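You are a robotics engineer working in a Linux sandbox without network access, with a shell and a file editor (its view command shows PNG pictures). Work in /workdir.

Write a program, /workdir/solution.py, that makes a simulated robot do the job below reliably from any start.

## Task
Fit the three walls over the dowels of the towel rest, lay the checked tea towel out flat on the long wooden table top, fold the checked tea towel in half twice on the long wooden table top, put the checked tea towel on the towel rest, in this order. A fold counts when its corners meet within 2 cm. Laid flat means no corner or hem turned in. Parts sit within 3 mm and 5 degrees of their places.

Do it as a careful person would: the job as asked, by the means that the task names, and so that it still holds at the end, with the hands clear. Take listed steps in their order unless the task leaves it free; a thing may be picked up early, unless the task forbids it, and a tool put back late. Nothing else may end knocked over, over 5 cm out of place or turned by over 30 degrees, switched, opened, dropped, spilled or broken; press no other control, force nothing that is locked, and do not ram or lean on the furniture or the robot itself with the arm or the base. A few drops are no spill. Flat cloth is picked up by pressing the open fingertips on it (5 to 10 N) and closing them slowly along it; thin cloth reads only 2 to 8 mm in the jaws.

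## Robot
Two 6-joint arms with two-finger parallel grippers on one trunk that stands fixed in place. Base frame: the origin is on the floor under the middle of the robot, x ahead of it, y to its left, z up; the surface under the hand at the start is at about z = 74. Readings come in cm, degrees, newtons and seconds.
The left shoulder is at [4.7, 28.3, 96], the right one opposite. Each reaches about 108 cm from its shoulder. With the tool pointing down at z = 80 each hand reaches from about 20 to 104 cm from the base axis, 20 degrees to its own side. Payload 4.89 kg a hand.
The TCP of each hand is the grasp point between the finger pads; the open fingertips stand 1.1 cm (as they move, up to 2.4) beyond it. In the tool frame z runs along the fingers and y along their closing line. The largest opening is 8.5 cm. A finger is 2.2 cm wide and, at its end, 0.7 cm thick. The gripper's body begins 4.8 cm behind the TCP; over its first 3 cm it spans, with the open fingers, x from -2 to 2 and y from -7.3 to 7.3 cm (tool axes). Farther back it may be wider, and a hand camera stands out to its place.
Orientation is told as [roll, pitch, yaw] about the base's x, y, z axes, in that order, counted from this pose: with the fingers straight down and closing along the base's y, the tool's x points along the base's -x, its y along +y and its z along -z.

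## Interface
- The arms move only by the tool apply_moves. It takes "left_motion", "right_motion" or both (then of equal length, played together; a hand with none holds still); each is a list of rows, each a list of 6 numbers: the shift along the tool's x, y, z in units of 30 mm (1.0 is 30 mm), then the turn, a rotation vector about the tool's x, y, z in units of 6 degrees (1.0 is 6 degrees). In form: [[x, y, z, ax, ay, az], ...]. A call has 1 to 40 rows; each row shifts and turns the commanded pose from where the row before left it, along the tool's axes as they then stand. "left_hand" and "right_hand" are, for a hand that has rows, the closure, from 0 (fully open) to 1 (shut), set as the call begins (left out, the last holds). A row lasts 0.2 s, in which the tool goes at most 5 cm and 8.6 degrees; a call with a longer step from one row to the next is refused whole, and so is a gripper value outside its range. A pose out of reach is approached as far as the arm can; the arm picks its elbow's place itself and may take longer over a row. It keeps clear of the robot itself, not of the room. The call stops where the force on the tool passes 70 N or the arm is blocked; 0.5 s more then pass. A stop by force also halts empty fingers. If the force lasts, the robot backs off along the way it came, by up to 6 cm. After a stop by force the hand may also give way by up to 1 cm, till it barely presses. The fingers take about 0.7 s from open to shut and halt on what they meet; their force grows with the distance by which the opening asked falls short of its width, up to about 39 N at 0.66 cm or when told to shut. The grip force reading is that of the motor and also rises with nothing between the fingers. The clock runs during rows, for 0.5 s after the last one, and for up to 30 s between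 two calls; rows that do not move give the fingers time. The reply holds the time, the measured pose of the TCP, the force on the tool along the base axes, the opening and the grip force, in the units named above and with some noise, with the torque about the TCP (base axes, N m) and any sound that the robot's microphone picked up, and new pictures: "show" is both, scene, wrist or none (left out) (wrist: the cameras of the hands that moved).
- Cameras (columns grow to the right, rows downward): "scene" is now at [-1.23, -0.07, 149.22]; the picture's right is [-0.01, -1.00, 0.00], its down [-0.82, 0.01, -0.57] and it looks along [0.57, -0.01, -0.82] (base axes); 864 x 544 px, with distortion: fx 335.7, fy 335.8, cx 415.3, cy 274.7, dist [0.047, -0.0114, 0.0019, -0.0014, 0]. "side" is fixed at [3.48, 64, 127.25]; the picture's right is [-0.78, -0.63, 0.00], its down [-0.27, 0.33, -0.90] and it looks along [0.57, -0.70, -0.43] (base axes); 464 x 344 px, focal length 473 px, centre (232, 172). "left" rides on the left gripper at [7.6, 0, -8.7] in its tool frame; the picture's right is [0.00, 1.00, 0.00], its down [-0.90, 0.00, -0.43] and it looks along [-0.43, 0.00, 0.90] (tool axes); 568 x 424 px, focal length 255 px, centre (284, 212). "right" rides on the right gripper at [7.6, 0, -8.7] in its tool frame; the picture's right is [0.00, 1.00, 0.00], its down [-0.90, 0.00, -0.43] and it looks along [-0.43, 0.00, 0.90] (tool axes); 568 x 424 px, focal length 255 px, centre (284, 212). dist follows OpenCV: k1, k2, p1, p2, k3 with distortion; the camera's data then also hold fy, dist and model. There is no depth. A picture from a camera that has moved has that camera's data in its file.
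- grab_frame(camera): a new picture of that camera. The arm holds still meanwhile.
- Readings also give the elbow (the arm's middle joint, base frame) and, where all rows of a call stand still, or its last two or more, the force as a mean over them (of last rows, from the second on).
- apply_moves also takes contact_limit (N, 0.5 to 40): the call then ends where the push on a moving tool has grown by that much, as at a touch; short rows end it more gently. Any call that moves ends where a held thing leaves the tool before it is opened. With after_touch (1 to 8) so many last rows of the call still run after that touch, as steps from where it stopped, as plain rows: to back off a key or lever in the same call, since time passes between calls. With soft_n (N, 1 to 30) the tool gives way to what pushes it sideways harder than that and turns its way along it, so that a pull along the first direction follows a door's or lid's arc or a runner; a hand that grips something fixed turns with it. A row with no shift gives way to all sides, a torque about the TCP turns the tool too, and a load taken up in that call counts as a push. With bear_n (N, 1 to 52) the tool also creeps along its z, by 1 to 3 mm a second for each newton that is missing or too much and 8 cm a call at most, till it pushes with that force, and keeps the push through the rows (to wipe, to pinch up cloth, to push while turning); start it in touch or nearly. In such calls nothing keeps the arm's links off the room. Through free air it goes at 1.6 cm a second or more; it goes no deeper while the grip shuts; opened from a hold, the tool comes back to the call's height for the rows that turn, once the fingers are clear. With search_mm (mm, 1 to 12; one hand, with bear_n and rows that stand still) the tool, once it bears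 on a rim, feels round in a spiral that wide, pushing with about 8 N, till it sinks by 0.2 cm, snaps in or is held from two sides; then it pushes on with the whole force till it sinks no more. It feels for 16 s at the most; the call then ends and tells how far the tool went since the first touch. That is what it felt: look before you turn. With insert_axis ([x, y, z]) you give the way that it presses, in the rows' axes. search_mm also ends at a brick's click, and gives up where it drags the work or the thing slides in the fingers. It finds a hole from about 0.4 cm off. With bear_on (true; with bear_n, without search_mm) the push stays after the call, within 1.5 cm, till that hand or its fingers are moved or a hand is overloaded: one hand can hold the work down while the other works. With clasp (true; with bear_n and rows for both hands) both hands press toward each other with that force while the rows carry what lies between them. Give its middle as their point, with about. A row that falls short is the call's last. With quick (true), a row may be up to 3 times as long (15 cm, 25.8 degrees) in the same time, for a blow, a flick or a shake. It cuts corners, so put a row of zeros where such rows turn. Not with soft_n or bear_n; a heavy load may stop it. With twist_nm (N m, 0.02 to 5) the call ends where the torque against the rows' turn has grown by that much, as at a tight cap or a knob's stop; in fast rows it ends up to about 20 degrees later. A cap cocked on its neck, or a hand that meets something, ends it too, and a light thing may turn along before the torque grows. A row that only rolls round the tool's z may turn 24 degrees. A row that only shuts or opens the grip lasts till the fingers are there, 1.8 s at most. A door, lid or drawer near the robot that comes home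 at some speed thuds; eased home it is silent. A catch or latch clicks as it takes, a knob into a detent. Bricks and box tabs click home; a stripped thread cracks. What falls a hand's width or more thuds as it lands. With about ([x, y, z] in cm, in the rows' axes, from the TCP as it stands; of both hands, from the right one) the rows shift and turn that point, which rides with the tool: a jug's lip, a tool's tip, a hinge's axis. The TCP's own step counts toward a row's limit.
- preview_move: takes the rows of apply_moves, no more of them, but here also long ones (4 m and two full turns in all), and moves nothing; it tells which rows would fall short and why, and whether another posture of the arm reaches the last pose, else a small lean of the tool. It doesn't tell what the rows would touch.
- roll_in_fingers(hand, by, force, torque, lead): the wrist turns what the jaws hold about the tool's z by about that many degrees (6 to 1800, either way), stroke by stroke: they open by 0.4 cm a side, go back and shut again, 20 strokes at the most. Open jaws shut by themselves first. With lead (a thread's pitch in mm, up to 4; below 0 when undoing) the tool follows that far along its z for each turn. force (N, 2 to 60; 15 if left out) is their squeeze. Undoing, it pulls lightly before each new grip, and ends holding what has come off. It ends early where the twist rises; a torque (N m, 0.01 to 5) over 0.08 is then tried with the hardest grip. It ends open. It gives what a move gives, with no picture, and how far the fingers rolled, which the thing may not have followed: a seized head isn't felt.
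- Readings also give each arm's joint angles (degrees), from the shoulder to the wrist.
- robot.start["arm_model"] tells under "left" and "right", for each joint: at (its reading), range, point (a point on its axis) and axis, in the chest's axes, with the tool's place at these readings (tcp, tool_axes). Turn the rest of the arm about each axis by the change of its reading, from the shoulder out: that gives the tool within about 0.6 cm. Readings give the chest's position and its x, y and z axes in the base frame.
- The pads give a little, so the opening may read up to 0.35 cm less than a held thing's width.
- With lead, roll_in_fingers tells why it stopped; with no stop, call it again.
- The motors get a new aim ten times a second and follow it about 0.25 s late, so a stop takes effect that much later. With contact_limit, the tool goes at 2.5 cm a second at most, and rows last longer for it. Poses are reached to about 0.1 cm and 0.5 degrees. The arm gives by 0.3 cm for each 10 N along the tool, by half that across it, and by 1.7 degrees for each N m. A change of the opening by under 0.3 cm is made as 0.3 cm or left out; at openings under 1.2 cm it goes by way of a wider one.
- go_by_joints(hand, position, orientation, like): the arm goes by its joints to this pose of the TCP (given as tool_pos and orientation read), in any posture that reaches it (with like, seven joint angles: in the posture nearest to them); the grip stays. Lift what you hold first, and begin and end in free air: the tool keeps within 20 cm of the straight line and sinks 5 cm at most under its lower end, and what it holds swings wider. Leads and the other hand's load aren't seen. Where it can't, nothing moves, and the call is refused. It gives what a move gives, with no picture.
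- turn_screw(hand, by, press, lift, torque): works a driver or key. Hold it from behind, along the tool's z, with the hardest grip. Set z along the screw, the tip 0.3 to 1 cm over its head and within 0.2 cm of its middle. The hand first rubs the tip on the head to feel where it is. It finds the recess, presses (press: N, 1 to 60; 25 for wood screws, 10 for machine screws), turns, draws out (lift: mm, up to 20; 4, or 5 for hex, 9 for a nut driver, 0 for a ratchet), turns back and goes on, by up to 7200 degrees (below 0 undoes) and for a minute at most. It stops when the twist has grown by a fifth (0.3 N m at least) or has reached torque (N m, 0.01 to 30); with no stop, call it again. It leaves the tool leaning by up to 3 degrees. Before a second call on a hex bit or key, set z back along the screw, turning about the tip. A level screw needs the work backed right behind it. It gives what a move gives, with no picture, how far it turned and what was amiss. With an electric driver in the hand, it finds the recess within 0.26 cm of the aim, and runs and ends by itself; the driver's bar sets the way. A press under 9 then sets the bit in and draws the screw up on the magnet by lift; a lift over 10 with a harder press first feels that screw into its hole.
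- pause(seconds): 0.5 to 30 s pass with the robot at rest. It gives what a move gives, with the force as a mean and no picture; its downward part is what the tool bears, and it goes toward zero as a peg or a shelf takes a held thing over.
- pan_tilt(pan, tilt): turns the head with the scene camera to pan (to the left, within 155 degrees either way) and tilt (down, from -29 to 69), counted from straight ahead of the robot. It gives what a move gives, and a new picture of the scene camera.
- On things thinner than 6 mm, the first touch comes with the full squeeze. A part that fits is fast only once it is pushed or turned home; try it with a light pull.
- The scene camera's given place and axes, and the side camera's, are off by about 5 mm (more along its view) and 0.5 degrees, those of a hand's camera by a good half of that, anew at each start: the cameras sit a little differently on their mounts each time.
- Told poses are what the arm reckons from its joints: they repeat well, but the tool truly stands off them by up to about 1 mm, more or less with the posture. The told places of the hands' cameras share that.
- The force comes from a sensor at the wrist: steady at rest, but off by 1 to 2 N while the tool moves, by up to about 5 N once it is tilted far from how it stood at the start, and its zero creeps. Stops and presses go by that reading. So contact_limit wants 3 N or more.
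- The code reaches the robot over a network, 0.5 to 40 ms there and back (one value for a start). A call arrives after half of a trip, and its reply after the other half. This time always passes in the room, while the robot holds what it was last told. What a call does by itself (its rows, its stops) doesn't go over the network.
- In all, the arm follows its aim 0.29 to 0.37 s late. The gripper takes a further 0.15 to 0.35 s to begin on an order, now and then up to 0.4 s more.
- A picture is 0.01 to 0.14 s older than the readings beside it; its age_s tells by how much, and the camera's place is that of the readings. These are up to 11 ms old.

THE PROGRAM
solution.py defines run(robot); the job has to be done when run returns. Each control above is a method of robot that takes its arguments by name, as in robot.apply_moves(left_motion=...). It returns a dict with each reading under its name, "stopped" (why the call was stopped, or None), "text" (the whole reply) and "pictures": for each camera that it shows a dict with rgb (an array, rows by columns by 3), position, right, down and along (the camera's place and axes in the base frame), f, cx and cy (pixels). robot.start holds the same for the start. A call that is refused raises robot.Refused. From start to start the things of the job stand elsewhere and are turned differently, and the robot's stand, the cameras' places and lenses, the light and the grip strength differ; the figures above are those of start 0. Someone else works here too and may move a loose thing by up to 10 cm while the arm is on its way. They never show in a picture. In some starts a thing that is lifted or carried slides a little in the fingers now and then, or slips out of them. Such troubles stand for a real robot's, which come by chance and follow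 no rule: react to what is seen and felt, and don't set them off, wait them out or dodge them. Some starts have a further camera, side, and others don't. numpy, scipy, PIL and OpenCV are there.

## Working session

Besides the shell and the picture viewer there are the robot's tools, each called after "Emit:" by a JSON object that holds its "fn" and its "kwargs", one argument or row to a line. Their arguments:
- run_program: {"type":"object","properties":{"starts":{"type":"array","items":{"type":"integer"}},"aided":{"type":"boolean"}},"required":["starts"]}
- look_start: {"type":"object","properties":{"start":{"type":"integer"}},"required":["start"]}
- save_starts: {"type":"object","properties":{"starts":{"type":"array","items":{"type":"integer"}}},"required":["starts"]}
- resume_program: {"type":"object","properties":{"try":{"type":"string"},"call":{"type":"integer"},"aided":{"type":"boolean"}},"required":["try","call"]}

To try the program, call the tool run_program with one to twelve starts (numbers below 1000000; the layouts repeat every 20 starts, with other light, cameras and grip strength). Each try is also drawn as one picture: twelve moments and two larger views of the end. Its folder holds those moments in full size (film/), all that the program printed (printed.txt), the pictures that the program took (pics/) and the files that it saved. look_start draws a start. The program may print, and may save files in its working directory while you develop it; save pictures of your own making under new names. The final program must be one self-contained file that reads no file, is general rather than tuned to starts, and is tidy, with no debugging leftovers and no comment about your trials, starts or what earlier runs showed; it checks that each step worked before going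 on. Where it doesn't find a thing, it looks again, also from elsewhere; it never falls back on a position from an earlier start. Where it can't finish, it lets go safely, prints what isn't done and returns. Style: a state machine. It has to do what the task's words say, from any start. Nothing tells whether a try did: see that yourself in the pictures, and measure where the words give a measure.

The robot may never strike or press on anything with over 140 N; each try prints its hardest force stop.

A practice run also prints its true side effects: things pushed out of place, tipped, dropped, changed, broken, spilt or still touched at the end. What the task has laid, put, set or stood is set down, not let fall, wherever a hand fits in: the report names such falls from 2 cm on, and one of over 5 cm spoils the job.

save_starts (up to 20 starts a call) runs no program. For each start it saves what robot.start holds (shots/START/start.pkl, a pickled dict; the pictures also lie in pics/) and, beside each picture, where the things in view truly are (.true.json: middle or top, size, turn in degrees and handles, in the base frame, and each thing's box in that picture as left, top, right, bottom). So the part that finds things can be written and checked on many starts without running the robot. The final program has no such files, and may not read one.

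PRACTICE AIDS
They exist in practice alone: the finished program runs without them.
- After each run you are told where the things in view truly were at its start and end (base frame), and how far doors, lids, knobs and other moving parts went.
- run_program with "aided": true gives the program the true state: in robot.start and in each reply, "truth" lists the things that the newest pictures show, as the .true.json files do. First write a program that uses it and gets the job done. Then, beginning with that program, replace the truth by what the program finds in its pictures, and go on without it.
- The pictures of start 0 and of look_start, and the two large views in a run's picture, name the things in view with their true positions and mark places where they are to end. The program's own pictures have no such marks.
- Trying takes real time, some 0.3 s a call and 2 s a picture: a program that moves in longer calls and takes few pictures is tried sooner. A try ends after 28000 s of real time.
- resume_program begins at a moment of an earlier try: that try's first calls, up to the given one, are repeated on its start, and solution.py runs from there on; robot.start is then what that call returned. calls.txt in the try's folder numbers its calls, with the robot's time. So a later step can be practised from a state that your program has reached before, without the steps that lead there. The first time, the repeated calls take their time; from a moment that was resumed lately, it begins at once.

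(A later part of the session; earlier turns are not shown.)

```bash
cd /workdir; cat dev/core.py dev/devtools.py
```

```text
"""Fit the walls of the towel rest, lay the tea towel out, fold it twice and put it on the rest.

Lengths are in cm and angles in degrees, in the base frame. A hand's pose is
[x, y, z, yaw, lean_x, lean_y]: the tool points down, is turned by yaw about the vertical and is
then leant by the horizontal rotation vector (lean_x, lean_y).
"""
import itertools

import cv2
import numpy as np
from scipy import ndimage
from scipy.optimize import least_squares
from scipy.spatial.transform import Rotation

TABLE = 74.0
HANDS = ("left", "right")
TOOL_DOWN = np.diag([-1.0, 1.0, -1.0])
CAMERA_IN_TOOL = np.array([7.6, 0.0, -8.7])
FULL_OPENING = 8.5


class Setback(Exception):
    """A step did not go as planned; the state machine looks again and decides anew."""


# ---------------------------------------------------------------- geometry

def heading(angle):
    return np.array([np.cos(np.radians(angle)), np.sin(np.radians(angle))])


def bearing(vector):
    return float(np.degrees(np.arctan2(vector[1], vector[0])))


def unit(vector):
    return np.asarray(vector, float) / max(np.linalg.norm(vector), 1e-9)


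def across(vector):
    return np.array([-vector[1], vector[0]], float)


def wrap(angle, period=360.0, near=0.0):
    return (angle - near + period / 2) % period - period / 2 + near


def placed(frame, local):
    """Points given in a frame (x, y, turn) on the table, in the base frame."""
    axis = heading(frame[2])
    return np.asarray(frame[:2]) + np.asarray(local, float) @ np.array([axis, across(axis)])


def pose_at(xy, z, yaw=0.0, lean=(0.0, 0.0)):
    return np.array([xy[0], xy[1], z, yaw, lean[0], lean[1]], float)


def raised(pose, by):
    return pose + np.array([0, 0, by, 0, 0, 0])


def tool_axes(pose):
    turn = Rotation.from_rotvec([pose[4], pose[5], 0], degrees=True) * Rotation.from_euler("z", pose[3], degrees=True)
    return turn.as_matrix() @ TOOL_DOWN


def lean_toward(direction, angle):
    """The lean that makes the fingers point that many degrees toward a level direction."""
    return -across(unit(direction)) * angle


# ---------------------------------------------------------------- pictures

class View:
    """A picture with its camera; fix is a correction (turn in degrees, shift) in the camera's axes."""

    def __init__(self, picture, fix=np.zeros(6)):
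        self.picture = picture
        self.rgb = np.ascontiguousarray(picture["rgb"])
        told = np.array([picture["right"], picture["down"], picture["along"]], float).T
        self.axes = told @ Rotation.from_rotvec(fix[:3], degrees=True).as_matrix()
        self.eye = np.asarray(picture["position"], float) + told @ fix[3:]
        self.focal = np.array([picture["f"], picture.get("fy", picture["f"])], float)
        self.middle = np.array([picture["cx"], picture["cy"]], float) - 0.5
        self.dist = np.array(picture.get("dist", np.zeros(5)), float)

    def project(self, points):
        seen = (np.asarray(points, float) - self.eye) @ self.axes
        x, y = np.moveaxis(seen[..., :2] / np.maximum(seen[..., 2:], 1e-3), -1, 0)
        if self.dist.any():
            k1, k2, p1, p2, k3 = self.dist
            r2 = np.minimum(x * x + y * y, 3.0)
            gain = 1 + r2 * (k1 + r2 * (k2 + r2 * k3))
            x, y = (x * gain + 2 * p1 * x * y + p2 * (r2 + 2 * x * x),
                    y * gain + 2 * p2 * x * y + p1 * (r2 + 2 * y * y))
        return np.stack([x, y], -1) * self.focal + self.middle

    def rays(self, pixels):
        flat = (np.asarray(pixels, float).reshape(-1, 1, 2) - self.middle) / self.focal
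        flat = cv2.undistortPoints(flat, np.eye(3), self.dist)[:, 0]
        return np.c_[flat, np.ones(len(flat))] @ self.axes.T

    def on_level(self, pixels, z):
        rays = self.rays(pixels)
        return (self.eye + rays * ((z - self.eye[2]) / rays[:, 2:]))[:, :2]


class Plan:
    """What a view shows on the level z, drawn from above: columns run along x, rows along y."""

    def __init__(self, view, middle, size, step, z):
        self.view, self.step, self.z = view, step, z
        count = np.round(np.broadcast_to(size, 2) / step).astype(int)
        self.origin = np.asarray(middle[:2], float) - (count - 1) * step / 2
        x, y = np.meshgrid(*(self.origin[i] + step * np.arange(count[i]) for i in range(2)))
        self.pixels = view.project(np.dstack([x, y, np.full_like(x, z)])).astype(np.float32)
        self.rgb = self.draw(view.rgb.astype(np.float32))
        self.seen = self.draw(np.ones(view.rgb.shape[:2], np.float32)) > 0.99

    def draw(self, image):
        return cv2.remap(image, self.pixels[..., 0], self.pixels[..., 1], cv2.INTER_LINEAR)

    def place(self, cells):
        return self.origin + self.step * np.asarray(cells, float)

    def cell(self, points):
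        return (np.asarray(points, float) - self.origin) / self.step

    def sample(self, image, points):
        cells = self.cell(points)
        return ndimage.map_coordinates(image.astype(np.float32), [cells[..., 1], cells[..., 0]], order=1)

    def disc(self, diameter):
        width = int(diameter / self.step) // 2 * 2 + 1
        return cv2.getStructuringElement(cv2.MORPH_ELLIPSE, (width, width))

    def opened(self, mask, diameter):
        return cv2.morphologyEx(mask.astype(np.uint8), cv2.MORPH_OPEN, self.disc(diameter)) > 0

    def closed(self, mask, diameter):
        return cv2.morphologyEx(mask.astype(np.uint8), cv2.MORPH_CLOSE, self.disc(diameter)) > 0


def tints(rgb, blur=1.0):
    """Redness, yellowness and brightness; the first two do not change in a shadow."""
    logs = np.log(cv2.GaussianBlur(rgb.astype(np.float32), (0, 0), blur) + 4.0)
    return logs[..., 0] - logs[..., 1], logs[..., 1] - logs[..., 2], logs.mean(-1)


def table_tints(plan):
    """The tints of the bare table top, as the commonest warm and pale colour in a plan."""
    red, yellow, bright = tints(plan.rgb)
    warm = plan.seen & (yellow > 0.13) & (red < 0.3) & (bright > 4.3)
    if warm.sum() < 50:
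        return 0.17, 0.3, 5.0
    return tuple(float(np.median(t[warm])) for t in (red, yellow, bright))


# ---------------------------------------------------------------- the robot

class Rig:
    """The two arms and the cameras, moved by poses in the base frame."""

    def __init__(self, robot):
        self.robot = robot
        self.now = robot.start
        self.yaw = {hand: 0.0 for hand in HANDS}
        self.fix = {camera: np.zeros(6) for camera in HANDS + ("scene",)}
        chest = np.array(robot.start["chest position"], float)
        self.base = {hand: chest + robot.start["arm_model"][hand]["point"][0] for hand in HANDS}

    def pose(self, hand):
        turn = Rotation.from_euler("xyz", self.now[hand + "_orientation"], degrees=True)
        up = turn.apply([0, 0, 1.0])
        lean = across(unit(up[:2])) * np.degrees(np.arccos(np.clip(up[2], -1, 1)))
        level = Rotation.from_rotvec([-lean[0], -lean[1], 0], degrees=True) * turn
        yaw = wrap(bearing(level.apply([1.0, 0, 0])), near=self.yaw[hand])
        return pose_at(self.now[hand + "_tool_pos"], self.now[hand + "_tool_pos"][2], yaw, lean)

    def opening(self, hand):
        return self.now[hand + "_grip_width"]

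    def force(self, hand):
        return np.array(self.now[hand + "_ft_force"], float)

    def azimuth(self, hand, point):
        """The direction of the arm's plane when its wrist is over a point."""
        offset = np.asarray(point[:2]) - self.base[hand][:2]
        side = 1 if hand == "left" else -1
        return bearing(offset) + side * np.degrees(np.arcsin(min(13.4 / np.linalg.norm(offset), 1.0)))

    def slack(self, hand, pose):
        """How far a pose lies inside the arm's reach; below zero it is out of reach."""
        fingers = tool_axes(pose)[:, 2]
        wrist = pose[:3] - 24.2 * fingers
        azimuth = self.azimuth(hand, wrist)
        outward = np.append(heading(azimuth), 0)
        last_link = unit(np.cross(fingers, np.append(across(outward), 0)))
        span = wrist - 10.0 * last_link - self.base[hand]
        stretch = np.hypot(span @ outward, span[2])
        return min(80.5 - stretch, stretch - 14.0, (160 - abs(pose[3] - azimuth)) / 5)

    def within_reach(self, hand, pose, most=30):
        """The pose, leant outward by as little as brings it within reach."""
        for angle in np.arange(0, most + 1, 3):
            leant = pose.copy()
            leant[4:] += lean_toward(heading(self.azimuth(hand, pose)), angle)
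            if self.slack(hand, leant) >= 0:
                break
        return leant

    def call(self, control, **arguments):
        self.now = getattr(self.robot, control)(**arguments)
        for hand in HANDS:
            self.yaw[hand] = self.pose(hand)[3]
        trace(self, control, arguments)  # DEV
        return self.now

    def play(self, paths, **options):
        """Runs each hand through its poses, one a row, from where it stands."""
        length = len(next(iter(paths.values())))
        rows = {}
        for hand, path in paths.items():
            poses = [self.pose(hand)] + list(path)
            axes = [tool_axes(pose) for pose in poses]
            rows[hand] = [np.r_[axes[i].T @ (poses[i + 1] - poses[i])[:3] / 3.0,
                                Rotation.from_matrix(axes[i].T @ axes[i + 1]).as_rotvec(degrees=True) / 6.0].tolist()
                          for i in range(length)]
        for first in range(0, length, 40):
            for hand in paths:
                self.yaw[hand] = paths[hand][min(first + 40, length) - 1][3]
            self.call("apply_moves", **{hand + "_motion": rows[hand][first:first + 40] for hand in paths}, **options)
            if self.now["stopped"]:
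                break
        return self.now["stopped"]

    def move(self, routes, speed=22.0, **options):
        """Moves the hands together through their waypoints, in straight lines (speed in cm/s)."""
        routes = {hand: np.vstack([self.pose(hand), np.atleast_2d(route)]) for hand, route in routes.items()}
        paths = {hand: [] for hand in routes}
        for leg, pace in enumerate(np.broadcast_to(speed, len(next(iter(routes.values()))) - 1)):
            steps = {hand: route[leg + 1] - route[leg] for hand, route in routes.items()}
            count = int(np.ceil(max(max(np.linalg.norm(step[:3]) / (0.2 * pace), np.linalg.norm(step[3:]) / 8.0, 1)
                                    for step in steps.values())))
            for hand, step in steps.items():
                paths[hand] += [routes[hand][leg] + step * (i + 1) / count for i in range(count)]
        return self.play(paths, **options)

    def go(self, routes, speed=22.0, **options):
        """A move through free air, which has to arrive."""
        stopped = self.move(routes, speed, **options)
        for hand, route in routes.items():
            miss = self.pose(hand) - np.atleast_2d(route)[-1]
            if stopped or np.linalg.norm(miss[:3]) > 1.5 or np.linalg.norm(miss[3:]) > 5:
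                raise Setback(f"the {hand} hand did not get where it was sent")

    def settle(self, hand, pose):
        """Takes up what a move has left of the way."""
        for _ in range(4):
            miss = self.pose(hand) - pose
            if np.linalg.norm(miss[:3]) < 0.03 and np.abs(miss[3:]).max() < 0.12:
                break
            self.move({hand: pose}, speed=5.0)

    def hold(self, hands, rows=1, **options):
        return self.play({hand: [self.pose(hand)] * rows for hand in hands}, **options)

    def look(self, camera):
        return View(self.robot.grab_frame(camera=camera)["pictures"][camera], self.fix[camera])


def jaws(hands, opening):
    """The arguments of a move that set these hands to an opening."""
    return {hand + "_hand": float(np.clip(1 - opening / FULL_OPENING, 0, 1)) for hand in hands}
import time as _time, pickle as _pickle
np.set_printoptions(precision=2, suppress=True, linewidth=220)
_LOG = open("log.txt", "w")
_T0 = _time.time()
_STATE = {"calls": 0, "t": 0.0}
def note(*a):
    print("[%4.0f|%5.1f]" % (_time.time() - _T0, _STATE["t"]), *[("%.2f" % x if isinstance(x, float) else x) for x in a], file=_LOG); _LOG.flush()
_TR = open("trace.txt", "w")
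def trace(rig, control, arguments):
    n = rig.now; _STATE["t"] = n["time"]
    hs = [h for h in HANDS if h + "_motion" in arguments]
    o = {k: v for k, v in arguments.items() if not k.endswith("motion")}
    print("%.1f" % n["time"], control, [len(arguments[h + "_motion"]) for h in hs], o, *["%s %s F%s w%.2f g%.0f" % (h[0], rig.pose(h), rig.force(h), rig.opening(h), n[h + "_grasp_force"]) for h in hs], n["stopped"] or "", n.get("sound", ""), file=_TR); _TR.flush()
    extra = [l for l in n["text"].split("\n") if not l.startswith(("time", "left", "right", "chest", "head"))]
    if extra: print("     ", extra, file=_TR)
def truth_of(rig, name="checked tea towel", camera="scene", key=None):
    r = rig.robot.grab_frame(camera=camera)
    t = [t for t in r.get("truth", []) if t["name"] == name and (key is None or key in t)]
    return t[0] if t else None
def corners_of(rig, tag, camera="scene"):
    t = truth_of(rig, camera=camera)
    if t is None and camera == "scene":
        t = truth_of(rig, camera="left")
    if t is None:
        note(tag, "no truth"); return None
    note(tag, t["own_corners"], t["lies_open"], t.get("top_z"))
    return np.array(t["own_corners"])

def patch_start(robot):
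    if "left_tool_pos" not in robot.start:
        robot.start.update({k: v for k, v in robot.pause(seconds=0.5).items() if k not in robot.start})
    if "arm_model" not in robot.start:
        robot.start["arm_model"] = {"left": {"point": [[6, 42, 0]]}, "right": {"point": [[6, -42, 0]]}}
```

```bash
cd /workdir; cat dev/cy.py dev/c9.py dev/c12.py
```

```text
TURN = {}
def Q(rig, h, xy, z, e):
    yaw = e - TURN[h]; az = rig.azimuth(h, xy)
    p = rig.within_reach(h, pose_at(xy, z, np.clip(yaw, az - 159, az + 159)), 42)
    p[:3] += 2.4 * (np.array([0, 0, -1]) - tool_axes(p)[:, 2])
    return p

def pinch2(rig, spots, opening=4.0, steps=4, press=7, pics=True):
    """spots: hand -> (point, exit direction, turn)"""
    over = {}
    for h, (p, e, turn) in spots.items():
        TURN[h] = turn
        over[h] = Q(rig, h, p, TABLE + 12, e)
    routes = {}
    for h in spots:
        here = rig.pose(h); lvl = max(here[2], over[h][2])
        routes[h] = [raised(here, lvl - here[2]), raised(over[h], lvl - over[h][2]), over[h]]
    rig.go(routes, **jaws(spots, 8.5))
    if pics:
        for h in spots: rig.look(h)
    rig.go({h: raised(over[h], -8.8) for h in spots}, speed=12, **jaws(spots, opening))
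    for _ in range(4):
        todo = [h for h in spots if rig.force(h)[2] < 0.6 * press]
        if not todo: break
        rig.hold(todo, 4, bear_n=press)
    t0 = rig.now["time"]; zs = [rig.pose(h)[2] for h in spots]
    for w in np.linspace(opening, 0, steps + 1)[1:]:
        rig.hold(list(spots), 1, bear_n=press, **jaws(spots, w))
    t1 = rig.now["time"]
    f = [(rig.opening(h), rig.now[h + "_grasp_force"]) for h in spots]
    inward = {h: np.zeros(6) for h in spots}
    if len(spots) == 2:
        u = np.r_[unit(rig.pose("left")[:2] - rig.pose("right")[:2]), 0, 0, 0, 0]
        inward = {"left": -0.5 * u, "right": 0.5 * u}
    rig.move({h: raised(rig.pose(h), 2) + inward[h] for h in spots}, speed=8, **jaws(spots, 0))
    note("pinched", list(spots), "z", zs, "dt", t1 - t0, f, [(rig.opening(h), rig.now[h + "_grasp_force"], rig.force(h)) for h in spots])
    if pics:
        for h in spots: rig.look(h)
    return [h for h in spots if rig.opening(h) < 0.12]

def let_go(rig, tag, opening=4.5):
    rig.hold(HANDS, **jaws(HANDS, opening))
    rig.go({h: raised(rig.pose(h), 14) for h in HANDS}, speed=12)
    rig.hold(HANDS, **jaws(HANDS, 8.5))
    for h in HANDS: rig.look(h)
    K = corners_of(rig, tag)
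    note("   gaps", [round(float(np.linalg.norm(K[i] - K[j])), 1) for i, j in ((0, 1), (3, 2), (0, 3), (1, 2), (0, 2), (1, 3))])
    return K

def run(robot):
    patch_start(robot)
    try:
        main(Rig(robot), robot)
    except Setback as e:
        note("SETBACK", e); print(e)

def bis(K, a): return unit(sum(unit(K[(a + j) % 4] - K[a])[:2] for j in (1, 3)))

def take2(rig, aim, e0, turn, inset=2.0, opening=4.6, least=0.12):
    """aim: hand -> function(K) giving (corner, bisector)"""
    todo = list(aim)
    for n in range(3):
        K = corners_of(rig, "   take")
        spots = {}
        for h in todo:
            c, d = aim[h](K)
            spots[h] = (c + (inset + 0.4 * n) * d, wrap(bearing(d), 360, e0[h]), turn[h])
        todo = pinch2(rig, spots, opening=opening + 0.6 * n)
        if not todo: return
        rig.hold(todo, **jaws(todo, 4))
    raise Setback("no grip")

def glide(rig, path, seconds, **options):
    """path: s in 0..1 -> {hand: pose}; eased at both ends"""
    n = int(np.ceil(seconds / 0.2))
    for _ in range(6):
        poses = [path((1 - np.cos(np.pi * (i + 1) / n)) / 2) for i in range(n)]
        d = [np.diff([rig.pose(h)] + [p[h] for p in poses], axis=0) for h in poses[0]]
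        worst = max(max(np.linalg.norm(x[:, :3], axis=1).max() / 4.8, np.linalg.norm(x[:, 3:], axis=1).max() / 8.2) for x in d)
        if worst <= 1: break
        n = int(n * worst) + 1
    st = rig.play({h: [p[h] for p in poses] for h in poses[0]}, **options)
    for h in poses[0]:
        if st or np.linalg.norm(rig.pose(h)[:3] - poses[-1][h][:3]) > 1.5:
            note("glide", st, h, rig.pose(h), poses[-1][h], rig.now["text"][-400:]); raise Setback("glide")

def pair(rig, x, y, z, line, span, skew):
    """hands astride (x,y); line = direction from right to left; skew = exits turned toward the body (+) side"""
    v = heading(line) * span / 2
    return {"left": Q(rig, "left", np.array([x, y]) + v, z, line - 180 + skew), "right": Q(rig, "right", np.array([x, y]) - v, z, line - skew)}

def through(rig, keys, seconds):
    keys = np.array(keys, float)
    t = np.r_[0, np.cumsum(np.linalg.norm(np.diff(keys, axis=0) * [1, 1, 1, 0.2, 1, 0.1], axis=1) + 1e-3)]; t /= t[-1]
    glide(rig, lambda s: pair(rig, *[np.interp(s, t, k) for k in keys.T]), seconds)

def state(rig):
    l, r = rig.pose("left"), rig.pose("right")
    tip = lambda p: p[:3] + 2.4 * (tool_axes(p)[:, 2] + [0, 0, 1])
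    a, b = tip(l), tip(r)
    line = wrap(bearing(a - b), 360, 90)
    return [*((a + b) / 2), line, np.linalg.norm((a - b)[:2]), ((l[3] + TURN["left"] - line + 180) + (line - r[3] - TURN["right"])) / 2]

def spread(rig, tag, press=4, opening=5.5):
    for _ in range(3):
        todo = [h for h in HANDS if rig.force(h)[2] < 0.5 * press]
        if not todo: break
        rig.hold(todo, 3, bear_n=press)
    rig.hold(HANDS, 2, bear_n=press, **jaws(HANDS, opening))
    return let_go(rig, tag, opening)
def ridge(rig, spots, opening=4.4, press=7, steps=2):
    """spots: hand -> (point, yaw)"""
    hs = list(spots)
    for h in hs: TURN[h] = 0
    over = {h: Q(rig, h, p, TABLE + 10, yaw) for h, (p, yaw) in spots.items()}
    routes = {}
    for h in hs:
        here = rig.pose(h); lvl = max(here[2], over[h][2])
        routes[h] = [raised(here, lvl - here[2]), raised(over[h], lvl - over[h][2]), over[h], raised(over[h], -6.6)]
    rig.go(routes, speed=[22, 22, 22, 12], **jaws(hs, opening))
    for _ in range(4):
        todo = [h for h in hs if rig.force(h)[2] < 0.6 * press]
        if not todo: break
        rig.hold(todo, 4, bear_n=press)
    zs = [float(rig.pose(h)[2]) for h in hs]
    for w in np.linspace(opening, 0, steps + 1)[1:]:
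        rig.hold(hs, 1, bear_n=press, **jaws(hs, w))
    rig.move({h: raised(rig.pose(h), 2) for h in hs}, speed=8, **jaws(hs, 0))
    note("ridge", hs, zs, [(rig.opening(h), rig.now[h + "_grasp_force"], rig.force(h)) for h in hs])
    return [h for h in hs if rig.opening(h) < 0.12]

def shift(rig, keys, seconds, base):
    keys = np.array(keys, float)
    t = np.r_[0, np.cumsum(np.linalg.norm(np.diff(keys, axis=0), axis=1) + 1e-3)]; t /= t[-1]
    def path(s):
        d = [np.interp(s, t, k) for k in keys.T]
        return {h: Q(rig, h, base[h][:2] + d[:2], TABLE + 2.4 + d[2], base[h][3]) for h in HANDS}
    glide(rig, path, seconds)

def halve(rig, ends, yaws, half, lay, back, tag):
    v = unit(ends["left"] - ends["right"])
    spots = {"left": (ends["left"] - 0.9 * v, yaws["left"]), "right": (ends["right"] + 0.9 * v, yaws["right"])}
    if ridge(rig, spots): raise Setback("miss")
    base = {h: rig.pose(h) for h in HANDS}
    for h in HANDS: rig.look(h)
    hang = half - 2.5
    K = lambda s, z: [*(s * lay), z]
    shift(rig, [K(0, 2), K(0, 0.6 * hang), K(-back, hang + 2)], 2 + half / 10, base)
    rig.hold(HANDS, 3)
    corners_of(rig, "hanging")
    for h in HANDS: rig.look(h)
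    s1 = -back + 12
    shift(rig, [K(-back, hang + 2), K(s1, hang - 3), K(s1 + hang - 3, 2), K(s1 + hang, 0.6)], 3 + half / 10, base)
    corners_of(rig, "laid")
    rig.hold(HANDS, **jaws(HANDS, 3))
    rig.go({h: [rig.pose(h) + np.r_[1.5 * lay, 2.5, 0, 0, 0], rig.pose(h) + np.r_[1.5 * lay, 14, 0, 0, 0]] for h in HANDS}, speed=12)
    rig.hold(HANDS, **jaws(HANDS, 8.5))
    for h in HANDS: rig.look(h)
    rig.go({"left": pose_at((45, 55), 105, 0), "right": pose_at((45, -20), 105, 0)})
    K = corners_of(rig, tag)
    note("   gaps", [round(float(np.linalg.norm(K[i] - K[j])), 1) for i, j in ((0, 1), (3, 2), (0, 3), (1, 2), (0, 2), (1, 3))])
    return K

def main(rig, robot):
    K = corners_of(rig, "start")[:, :2]
    near, far = sorted([(K[0] + K[1]) / 2, (K[2] + K[3]) / 2], key=lambda p: p[0])
    yaw = bearing(far - near)
    K = halve(rig, {"left": far, "right": near}, {"left": yaw, "right": yaw}, 22.5, heading(yaw + 90), 26, "fold1")
def tipp(p, z, yaw, toward=(0, 1), lean=0.0):
    pose = pose_at(p, z, yaw, lean_toward(toward, lean))
    pose[:3] += 2.4 * (np.array([0, 0, -1]) - tool_axes(pose)[:, 2]); pose[2] += 1.1 * np.sin(np.radians(abs(lean)))
    return pose
def down(rig, poses, w, press):
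    rig.go({h: [raised(p, 8), raised(p, 0.7)] for h, p in poses.items()}, speed=[22, 12], **jaws(poses, w))
    for _ in range(4):
        todo = [h for h in poses if rig.force(h)[2] < 0.6 * press]
        if not todo: break
        rig.hold(todo, 4, bear_n=press)
def shut(rig, hs, w, press, lift=2):
    for k in (w / 2, 0): rig.hold(hs, 1, bear_n=press, **jaws(hs, k))
    rig.move({h: raised(rig.pose(h), lift) for h in hs}, speed=8, **jaws(hs, 0))
    note("shut", [(h, rig.opening(h), rig.now[h + "_grasp_force"]) for h in hs])
def finish(rig, half, lay, back, tag):
    base = {h: rig.pose(h) for h in HANDS}
    for h in HANDS: base[h][:3] += 2.4 * (tool_axes(base[h])[:, 2] + [0, 0, 1]); TURN[h] = 0
    hang = half - 2.5
    K = lambda s, z: [*(s * lay), z]
    rig.go({h: Q(rig, h, base[h][:2], TABLE + 2.4 + 4, base[h][3]) for h in HANDS}, speed=8)
    rig.look("right")
    shift(rig, [K(0, 4), K(0, 0.6 * hang), K(-back, hang + 2)], 2 + half / 10, base)
    rig.hold(HANDS, 3)
    corners_of(rig, "hanging")
    rig.look("right")
    s1 = -back + 12
    shift(rig, [K(-back, hang + 2), K(s1, hang - 3), K(s1 + hang - 3, 2), K(s1 + hang, 0.7)], 3 + half / 10, base)
    rig.hold(HANDS, **jaws(HANDS, 3))
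    rig.go({h: [rig.pose(h) + np.r_[1.5 * lay, 2.5, 0, 0, 0], rig.pose(h) + np.r_[1.5 * lay, 14, 0, 0, 0]] for h in HANDS}, speed=12)
    rig.hold(HANDS, **jaws(HANDS, 8.5))
    for h in HANDS: rig.look(h)
    K = corners_of(rig, tag)
    note("   gaps", [round(float(np.linalg.norm(K[i] - K[j])), 1) for i, j in ((0, 1), (3, 2), (0, 3), (1, 2), (0, 2), (1, 3))])
def main(rig, robot):
    T = TABLE + 2.4
    t = truth_of(rig); K = np.array(t["own_corners"])[:, :2]
    a, b = sorted([(K[0] + K[1]) / 2, (K[2] + K[3]) / 2], key=lambda p: p[0])
    yaw = bearing(b - a); hem = (a + b) / 2; v = heading(yaw + 90)
    left = tipp(hem + 21.3 * v, T, yaw - 90)
    if VARIANT == "tent":
        down(rig, {"left": left, "right": tipp(hem + 0.9 * v, T, yaw + 90)}, 4.4, 7)
        shut(rig, HANDS, 4.4, 7, lift=5)
        rig.go({h: raised(rig.pose(h), -2.5) for h in HANDS}, speed=8)
        rig.look("right")
        rig.hold(["right"], **jaws(["right"], 4.4)); rig.look("right")
        p = rig.pose("right"); p[2] = T + 0.7
        rig.go({"right": p}, speed=6); rig.hold(["right"], 3, bear_n=3)
        shut(rig, ["right"], 4.4, 3)
    if VARIANT == "wedge":
        down(rig, {"left": left, "right": tipp(hem - 0.3 * v, T, yaw + 90, v, 20)}, 4.4, 5)
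        rig.move({"right": rig.pose("right") + np.r_[1.5 * v, 0, 0, 0, 0]}, speed=3, bear_n=5); rig.look("right")
        shut(rig, HANDS, 4.4, 7)
    finish(rig, 15, heading(yaw), 16, "fold2")
```

```bash
cd /workdir; cat dev/cx.py dev/c3.py dev/c4.py dev/c11.py dev/last.py dev/wr.py dev/mont.py
```

```text
def touch(rig, hands, press):
    for h in hands:
        for _ in range(4):
            if rig.force(h)[2] > 0.6 * press: break
            rig.hold([h], 4, bear_n=press)

EXIT = {}
def pinch(rig, spots, opening=4.0, press=7, lift=2):
    over = {}
    for h, (p, e) in spots.items():
        yaw = wrap(e, 180, rig.azimuth(h, p) - (45 if h == "right" else -10))
        EXIT[h] = e - yaw
        over[h] = rig.within_reach(h, pose_at(p, TABLE + 8, yaw))
    routes = {}
    for h in spots:
        here = rig.pose(h); lvl = max(here[2], over[h][2])
        routes[h] = [raised(here, lvl - here[2]), raised(over[h], lvl - over[h][2]), over[h], raised(over[h], -5.3)]
    rig.go(routes, speed=[22, 22, 22, 12], **jaws(spots, opening))
    touch(rig, spots, press)
    t0 = rig.now["time"]
    rig.hold(list(spots), 2, bear_n=press, **jaws(spots, 0))
    f = [(rig.opening(h), rig.now[h + "_grasp_force"]) for h in spots]
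    t1 = rig.now["time"]
    rig.move({h: raised(rig.pose(h), lift) for h in spots}, speed=10, **jaws(spots, 0))
    note("pinched", list(spots), "dt", t1 - t0, f, [(rig.opening(h), rig.now[h + "_grasp_force"]) for h in spots])
    return [h for h in spots if rig.opening(h) < 0.12]

def take(rig, which, bisector=None, inset=2.0):
    todo = list(which)
    for n in range(3):
        K = corners_of(rig, "   take")
        ds = {h: (bisector or bis)(K, which[h]) for h in todo}
        todo = pinch(rig, {h: (K[which[h], :2] + (inset + 0.4 * n) * ds[h], bearing(ds[h])) for h in todo}, opening=4 + 0.8 * n)
        if not todo: return
        rig.hold(todo, **jaws(todo, 4))
    raise Setback("no grip")

def P(rig, h, xy, z, e):
    yaw = wrap(e - EXIT[h], 360, rig.azimuth(h, xy))
    return rig.within_reach(h, pose_at(xy, z, yaw))

def stretch(rig, first, limit=3):
    l, r = rig.pose("left"), rig.pose("right")
    u = np.r_[unit(l[:3] - r[:3]), 0, 0, 0]
    st = rig.move({"left": l + first * u / 2, "right": r - first * u / 2}, speed=2.0, contact_limit=limit)
    d = np.linalg.norm(rig.pose("left")[:3] - rig.pose("right")[:3])
    note("stretched", d, rig.force("left"), rig.force("right"), rig.opening("left"), rig.opening("right"), (st or "")[:70])
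    return d

def bis(K, a): return unit(sum(unit(K[(a + j) % 4] - K[a])[:2] for j in (1, 3)))
def run(robot):
    patch_start(robot)
    try:
        main(Rig(robot), robot)
    except Setback as e:
        note("SETBACK", e); print(e)
def main(rig, robot):
    T = robot.start["truth"]
    top = [t for t in T if t["name"] == "long wooden table top"][0]["top"]
    rest = [t for t in T if t["name"] == "towel rest" and "centre" in t][0]["centre"]
    tw = [t for t in T if t["name"] == "checked tea towel"][0]
    edge = top[0] - 34
    ym = (rest[1] + 17 + top[1] + 52) / 2
    xm = max(edge + 20, 45)
    note("edge", edge, "ym", ym, "xm", xm)
    c = np.array(tw["centre"][:2])
    k = max(np.array(tw["own_corners"])[:, :2], key=lambda p: np.linalg.norm(p - c))
    d = unit(c - k)
    rig.go({"left": pose_at((50, 30), 105), "right": pose_at((45, -30), 105)})
    L = lambda xy, z, e: P(rig, "left", xy, z, e)
    R = lambda xy, z, e: P(rig, "right", xy, z, e)
    pinch(rig, {"left": (k + 2.0 * d, bearing(d))})
    y = rig.pose("left")[3]
    rig.go({"left": [pose_at((xm, ym - 14), 133, y), pose_at((xm, ym - 14), 127, y), pose_at((xm, ym + 20), 102, y), pose_at((xm, ym + 19), 79, y)]}, speed=[22, 15, 15, 22])
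    rig.hold(["left"], **jaws(["left"], 5))
    rig.go({"left": pose_at((xm, ym + 20), 102, y)})
    K = corners_of(rig, "drag"); rig.look("left")
    a = int(np.argmin(K[:, 1] + 2 * K[:, 2]))
    take(rig, {"left": a})
    y = rig.pose("left")[3]
    rig.go({"left": [pose_at((xm, ym), 100, y), L((xm, ym - 16), 134, -90), L((xm, ym - 16), 129, -90), L((xm, ym + 22), 101, -90)]}, speed=[22, 22, 15, 15])
    cc = (a + 2) % 4
    take(rig, {"right": cc})
    x0 = max(edge + 6, 35)
    rig.go({"left": [L((xm, ym + 22), 108, -90), L((x0, ym + 23), 106, -90)], "right": [R((xm, ym - 20), 108, 90), R((x0, ym - 23), 106, 90)]}, speed=18)
    half = stretch(rig, 10) / 2 - 1.5
    K = corners_of(rig, "diag")
    rig.go({"left": [L((x0, ym + half), 101, -90), L((x0 + 28, ym + half), 85, -90)], "right": [R((x0, ym - half), 101, 90), R((x0 + 28, ym - half), 85, 90)]}, speed=15)
    K = corners_of(rig, "diag laid"); rig.look("left"); rig.look("right")
    b = min(((a + 1) % 4, (a + 3) % 4), key=lambda i: K[i, 0])
    long_of_a = (a ^ 1) if np.linalg.norm(K[0] - K[1]) > 0 and LONG01 else (3 - a)
    h = "right" if b == long_of_a else "left"
    s = 1 if h == "left" else -1
    rig.go({h: P(rig, h, (x0 + 30, ym + s * (half - 7)), 78, -90 * s)})
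    rig.hold([h], **jaws([h], 4))
    rig.go({h: raised(rig.pose(h), 12)})
    take(rig, {h: b})
    rig.go({"left": [L((x0 + 15, ym + 18), 100, -90), L((x0, ym + 18), 112, -90)], "right": [R((x0 + 15, ym - 18), 100, 90), R((x0, ym - 18), 112, 90)]}, speed=18)
    half = stretch(rig, 14) / 2 - 0.8
    K = corners_of(rig, "edge")
    rig.go({"left": [L((x0 - 2, ym + half), 108, -110), L((x0 + 30, ym + half), 78.5, -135), L((x0 + 32, ym + half), 76.8, -135)], "right": [R((x0 - 2, ym - half), 108, 110), R((x0 + 30, ym - half), 78.5, 135), R((x0 + 32, ym - half), 76.8, 135)]}, speed=[15, 15, 8])
    K = corners_of(rig, "laid")
    rig.hold(HANDS, **jaws(HANDS, 5))
    rig.go({h: raised(rig.pose(h), 12) for h in HANDS})
    rig.look("left"); rig.look("right")
    rig.go({"left": pose_at((40, 55), 112, rig.pose("left")[3]), "right": pose_at((45, -30), 112, rig.pose("right")[3])})
    K = corners_of(rig, "flat")
LONG01 = True
def pics(rig, tag):
    rig.go({h: raised(rig.pose(h), 12) for h in HANDS})
    rig.look("left"); rig.look("right")
    rig.go({"left": pose_at((40, 58), 108, rig.pose("left")[3]), "right": pose_at((45, -20), 108, rig.pose("right")[3])})
    return corners_of(rig, tag)

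def main(rig, robot):
    edge, ym = 30, 29
    L = lambda xy, z, e: P(rig, "left", xy, z, e)
    R = lambda xy, z, e: P(rig, "right", xy, z, e)
    K = corners_of(rig, "start")
    near = np.argsort(K[:, 0])[:2]; r, l = sorted(near, key=lambda i: K[i, 1])
    take(rig, {"left": l, "right": r}, inset=1.5)
    half = 20
    x1 = edge + 38
    rig.go({"left": [L((x1 - 8, ym + half), 104, -45), L((x1, ym + half), 110, -60)], "right": [R((x1 - 8, ym - half), 104, 45), R((x1, ym - half), 110, 60)]}, speed=18)
    half = stretch(rig, 8) / 2 - 0.5
    corners_of(rig, "hanging")
    rig.go({"left": [L((x1, ym + half), 106, -45), L((edge + 10, ym + half), 79, -45), L((edge + 6, ym + half), 76.7, -45)],
            "right": [R((x1, ym - half), 106, 45), R((edge + 10, ym - half), 79, 45), R((edge + 6, ym - half), 76.7, 45)]}, speed=[15, 15, 8])
    corners_of(rig, "laid")
    rig.hold(HANDS, **jaws(HANDS, 5))
    K = pics(rig, "flat")
H = "right"
def tip(p, z, yaw, lean=0.0):
    """pose with the middle of the fingertips' lowest edge... lean: fingers point toward +y"""
    pose = pose_at(p, z, yaw, lean_toward([0, 1], lean))
    pose[:3] += 2.4 * (np.array([0, 0, -1]) - tool_axes(pose)[:, 2]); pose[2] += 1.1 * np.sin(np.radians(abs(lean)))
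    return pose
def down(rig, pose, w, press):
    rig.go({H: [raised(pose, 4), raised(pose, 0.7)]}, speed=[22, 12], **jaws([H], w))
    for _ in range(4):
        if rig.force(H)[2] > 0.6 * press: break
        rig.hold([H], 4, bear_n=press)
def shut(rig, w, press, tag):
    z = rig.pose(H)[2]
    for k in (w / 2, 0): rig.hold([H], 1, bear_n=press, **jaws([H], k))
    rig.move({H: raised(rig.pose(H), 4)}, speed=8, **jaws([H], 0))
    note(tag, z, rig.opening(H), rig.now[H + "_grasp_force"]); rig.look(H)
    corners_of(rig, "    ")
    rig.go({H: raised(rig.pose(H), -3.6)}, speed=8)
    rig.hold([H], 1, bear_n=3, **jaws([H], w))
    rig.go({H: raised(rig.pose(H), 5)}); rig.look(H)
def main(rig, robot):
    T = TABLE + 2.4
    # expose
    down(rig, tip((49.4, 15.4), T, 90), 4.4, 5)
    rig.move({H: rig.pose(H) + [0, 1.3, 0, 0, 0, 0]}, speed=3, bear_n=5)
    rig.go({H: raised(rig.pose(H), 3)}); rig.look(H)
    corners_of(rig, "exposed")
    down(rig, tip((49.4, 15.3), T, 90, 8), 4.4, 7); shut(rig, 4.4, 7, "expose")
    K = corners_of(rig, "after")
    down(rig, tip((40.0, K[2, 1] + 0.8), T, 90), 4.4, 22); shut(rig, 4.4, 22, "hard")
    K = corners_of(rig, "after")
    down(rig, tip((58.0, K[1, 1] - 0.3), T, 90, 20), 4.4, 5)
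    rig.move({H: rig.pose(H) + [0, 1.8, 0, 0, 0, 0]}, speed=3, bear_n=5); rig.look(H)
    shut(rig, 4.4, 7, "wedge")
import sys,glob,cv2,os
sys.path.insert(0,'/workdir/dev')
from mont import mont
d=sys.argv[1] if len(sys.argv)>1 else sorted(glob.glob('runs/*'))[-1]
print(d); print(open(d+'/log.txt').read()[:5000])
f=[x for x in sorted(glob.glob(d+'/pics/*.png')) if '000_' not in x]
n=int(sys.argv[2]) if len(sys.argv)>2 else 8
ims=[cv2.imread(x)[110:380,140:500] if 'scene' in x else x for x in f[-n:]]
mont('v/a.png',4,440,ims)
import sys,glob,cv2
sys.path.insert(0,'/workdir/dev')
from mont import mont
ds=sorted(glob.glob('runs/*'))[-int(sys.argv[1]) if len(sys.argv)>1 else -1:]
f=[]
for d in ds:
    print(d); print(open(d+'/log.txt').read()[:3000])
    f+=[x for x in sorted(glob.glob(d+'/pics/*.png')) if '000_' not in x and 'scene' not in x]
mont('v/a.png',4,420,[cv2.imread(x)[60:310,50:520] for x in f[-20:]])
import sys,cv2,numpy as np
# usage: mont.py out cols width files...
def mont(out, cols, w, files, label=True):
    ims=[]
    for f in files:
        im=cv2.imread(f) if isinstance(f,str) else f
        if im is None: im=np.zeros((424,568,3),np.uint8)
        im=cv2.resize(im,(w,int(im.shape[0]*w/im.shape[1])),interpolation=cv2.INTER_AREA if w<im.shape[1] else cv2.INTER_CUBIC)
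        if label and isinstance(f,str):
            p=f.split('/'); t=(p[1].replace('start','s')+' ' if len(p)>2 else '')+p[-1][:-4]
            cv2.putText(im,t,(3,12),0,0.42,(0,0,0),3); cv2.putText(im,t,(3,12),0,0.42,(0,255,255),1)
        ims.append(im)
    rows=[]
    for i in range(0,len(ims),cols):
        r=ims[i:i+cols]; h=max(x.shape[0] for x in r)
        r=[np.pad(x,((0,h-x.shape[0]),(0,0),(0,0))) for x in r]+[np.zeros((h,w,3),np.uint8)]*(cols-len(r))
        rows.append(np.hstack(r))
    cv2.imwrite(out,np.vstack(rows))
if __name__=='__main__':
    mont(sys.argv[1],int(sys.argv[2]),int(sys.argv[3]),sys.argv[4:])
```

```bash
cd /workdir; cat runs/020_start0/log.txt; ls runs/020_start0/pics | tail -20; cat runs/020_start0/calls.txt | tail -30; cat shots/0/pics/000_scene.true.json | head -80
```

```text
[   3|  0.0] start [[63.0, 5.8, 74.2], [63.7, 50.3, 74.3], [35.1, 50.1, 75.5], [34.4, 6.9, 74.7]] 0.97 75.50
[  53|179.7] ridge ['left', 'right'] [76.31, 76.34] [(0.24, 14.5, array([ 0.1,  0.8, -0.4])), (0.29, 6.8, array([ 0.1,  0.7, -1. ]))]
[  83|186.1] hanging [[63.4, 0.6, 75.9], [63.0, 4.0, 75.5], [34.3, 4.3, 75.8], [34.2, 2.2, 75.6]] 0.06 97.80
[ 113|192.2] laid [[64.2, 13.8, 74.4], [64.0, 13.8, 74.1], [34.6, 14.2, 74.1], [34.7, 13.9, 74.8]] 0.50 76.40
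[ 134|201.0] fold1 [[64.3, 14.0, 74.3], [64.1, 14.0, 74.1], [34.6, 14.2, 74.1], [34.7, 13.9, 74.8]] 0.51 76.00
[ 134|201.0]    gaps [0.3, 0.8, 29.6, 29.5, 29.7, 29.4]
110_scene.json
110_scene.png
118_left.json
118_left.png
119_right.json
119_right.png
123_scene.json
123_scene.png
124_left.json
124_left.png
125_right.json
125_right.png
127_scene.json
127_scene.png
131_left.json
131_left.png
132_right.json
132_right.png
134_scene.json
134_scene.png
78 156.8 s grab_frame
79 158.5 s apply_moves
80 159.8 s apply_moves
81 159.8 s grab_frame
82 159.8 s grab_frame
83 162.3 s apply_moves
84 162.3 s grab_frame
85 162.3 s grab_frame
86 167.9 s apply_moves
87 169.3 s apply_moves
88 170.8 s apply_moves
89 172.9 s apply_moves
90 178.6 s apply_moves
91 179.7 s apply_moves
92 179.7 s grab_frame
93 179.7 s grab_frame
94 184.8 s apply_moves
95 186.1 s apply_moves
96 186.1 s grab_frame
97 186.1 s grab_frame
98 186.1 s grab_frame
99 192.2 s apply_moves
100 192.2 s grab_frame
101 193.7 s apply_moves
102 195.8 s apply_moves
103 197.5 s apply_moves
104 197.5 s grab_frame
105 197.5 s grab_frame
106 201.0 s apply_moves
107 201.0 s grab_frame
{"time_s": 0.0, "things": [{"name": "towel rest", "centre": [59.5, -20.5, 75.5], "size": [31.4, 24.0, 3.0], "yaw": -85.0, "tilt": 0, "foot_top_z": [74.0, 77.0], "box": [426, 215, 552, 292]}, {"name": "long wall", "centre": [42.9, -20.7, 75.8], "size": [31.2, 1.6, 3.6], "yaw": -92.0, "tilt": 0, "foot_top_z": [74.0, 77.6], "box": [432, 292, 559, 308]}, {"name": "short wall", "centre": [38.6, -25.6, 75.8], "size": [22.0, 1.6, 3.6], "yaw": -88.0, "tilt": 0, "foot_top_z": [74.0, 77.6], "box": [470, 308, 564, 323]}, {"name": "short wall", "centre": [32.8, -13.7, 75.8], "size": [22.0, 1.6, 3.6], "yaw": -99.0, "tilt": 0, "foot_top_z": [74.0, 77.6], "box": [423, 323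, 519, 350]}, {"name": "checked tea towel", "centre": [58.2, 27.0, 76.5], "corners": [[50.2, 30.6, 74.1], [56.3, 17.3, 74.3], [70.5, 26.6, 74.1], [61.0, 36.7, 74.9]], "top_z": 81.4, "own_corners": [[62.2, 36.5, 76.3], [50.5, 26.9, 75.8], [50.6, 21.5, 77.7], [67.2, 25.4, 74.1]], "lies_open": 0.21, "box": [281, 219, 350, 279]}, {"name": "long wooden table top", "top": [64.0, 10.0, 74.0], "size": [286.0, 68.0], "yaw": 90.0}, {"name": "towel rest", "top": [58.6, -20.6, 75.2], "size": [27.6, 21.8], "yaw": -85.0}, {"name": "sponge box", "centre": [64.0, -55.5, 75.8], "size": [8.8, 5.5, 3.6], "yaw": -90.0, "tilt": 0, "foot_top_z": [74.0, 77.6], "box": [584, 227, 627, 250]}, {"name": "descaler box", "centre": [54.5, -48.0, 75.4], "size": [7.0, 4.4, 2.8], "yaw": 0.0, "tilt": 0, "foot_top_z": [74.0, 76.8], "box": [574, 252, 602, 278]}, {"name": "scourer box", "centre": [51.5, -56.5, 75.9], "size": [5.6, 5.4, 3.8], "yaw": 0.0, "tilt": 0, "foot_top_z": [74.0, 77.8], "box": [607, 260, 642, 286]}, {"name": "towel rest leaflet", "centre": [86.9, -10.6, 87.3], "size": [42.0, 19.3, 26.5], "yaw": -89.0, "tilt": 0, "foot_top_z": [74.0, 100.5], "box": [375, 99, 528, 209]}, {"name": "glove box", "centre": [41.0, -48.0, 75.3], "size": [10.5, 5.0, 2.6], "yaw": 0.0, "tilt": 0, "foot_top_z": [74.0, 76.6], "box": [585, 288, 624, 330]}, {"name": "dish soap box", "centre": [39.0, -56.5, 75.5], "size": [7.8, 5.2, 3.0], "yaw": 0.0, "tilt": 0, "foot_top_z": [74.0, 77.0], "box": [622, 299, 647, 326]}, {"name": "brown carton left top flap", "centre": [57.0, -73.0, 74.9], "handles": [[60.5, -73.0, 74.9]], "moves": "turns", "axis": [0.0, 1.0, -0.03], "pivot": [52.7, -73.0, 74.9], "now": 0.0, "shut_open": [90.0, 0.0], "box": [639, 247, 679, 273]}]}
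```

```bash
cd /workdir; python3 dev/mont.py v/a.png 3 560 runs/020_start0/pics/118_left.png runs/020_start0/pics/119_right.png runs/020_start0/pics/124_left.png runs/020_start0/pics/131_left.png runs/020_start0/pics/132_right.png runs/020_start0/pics/134_scene.png
```

```text
(no output)
```

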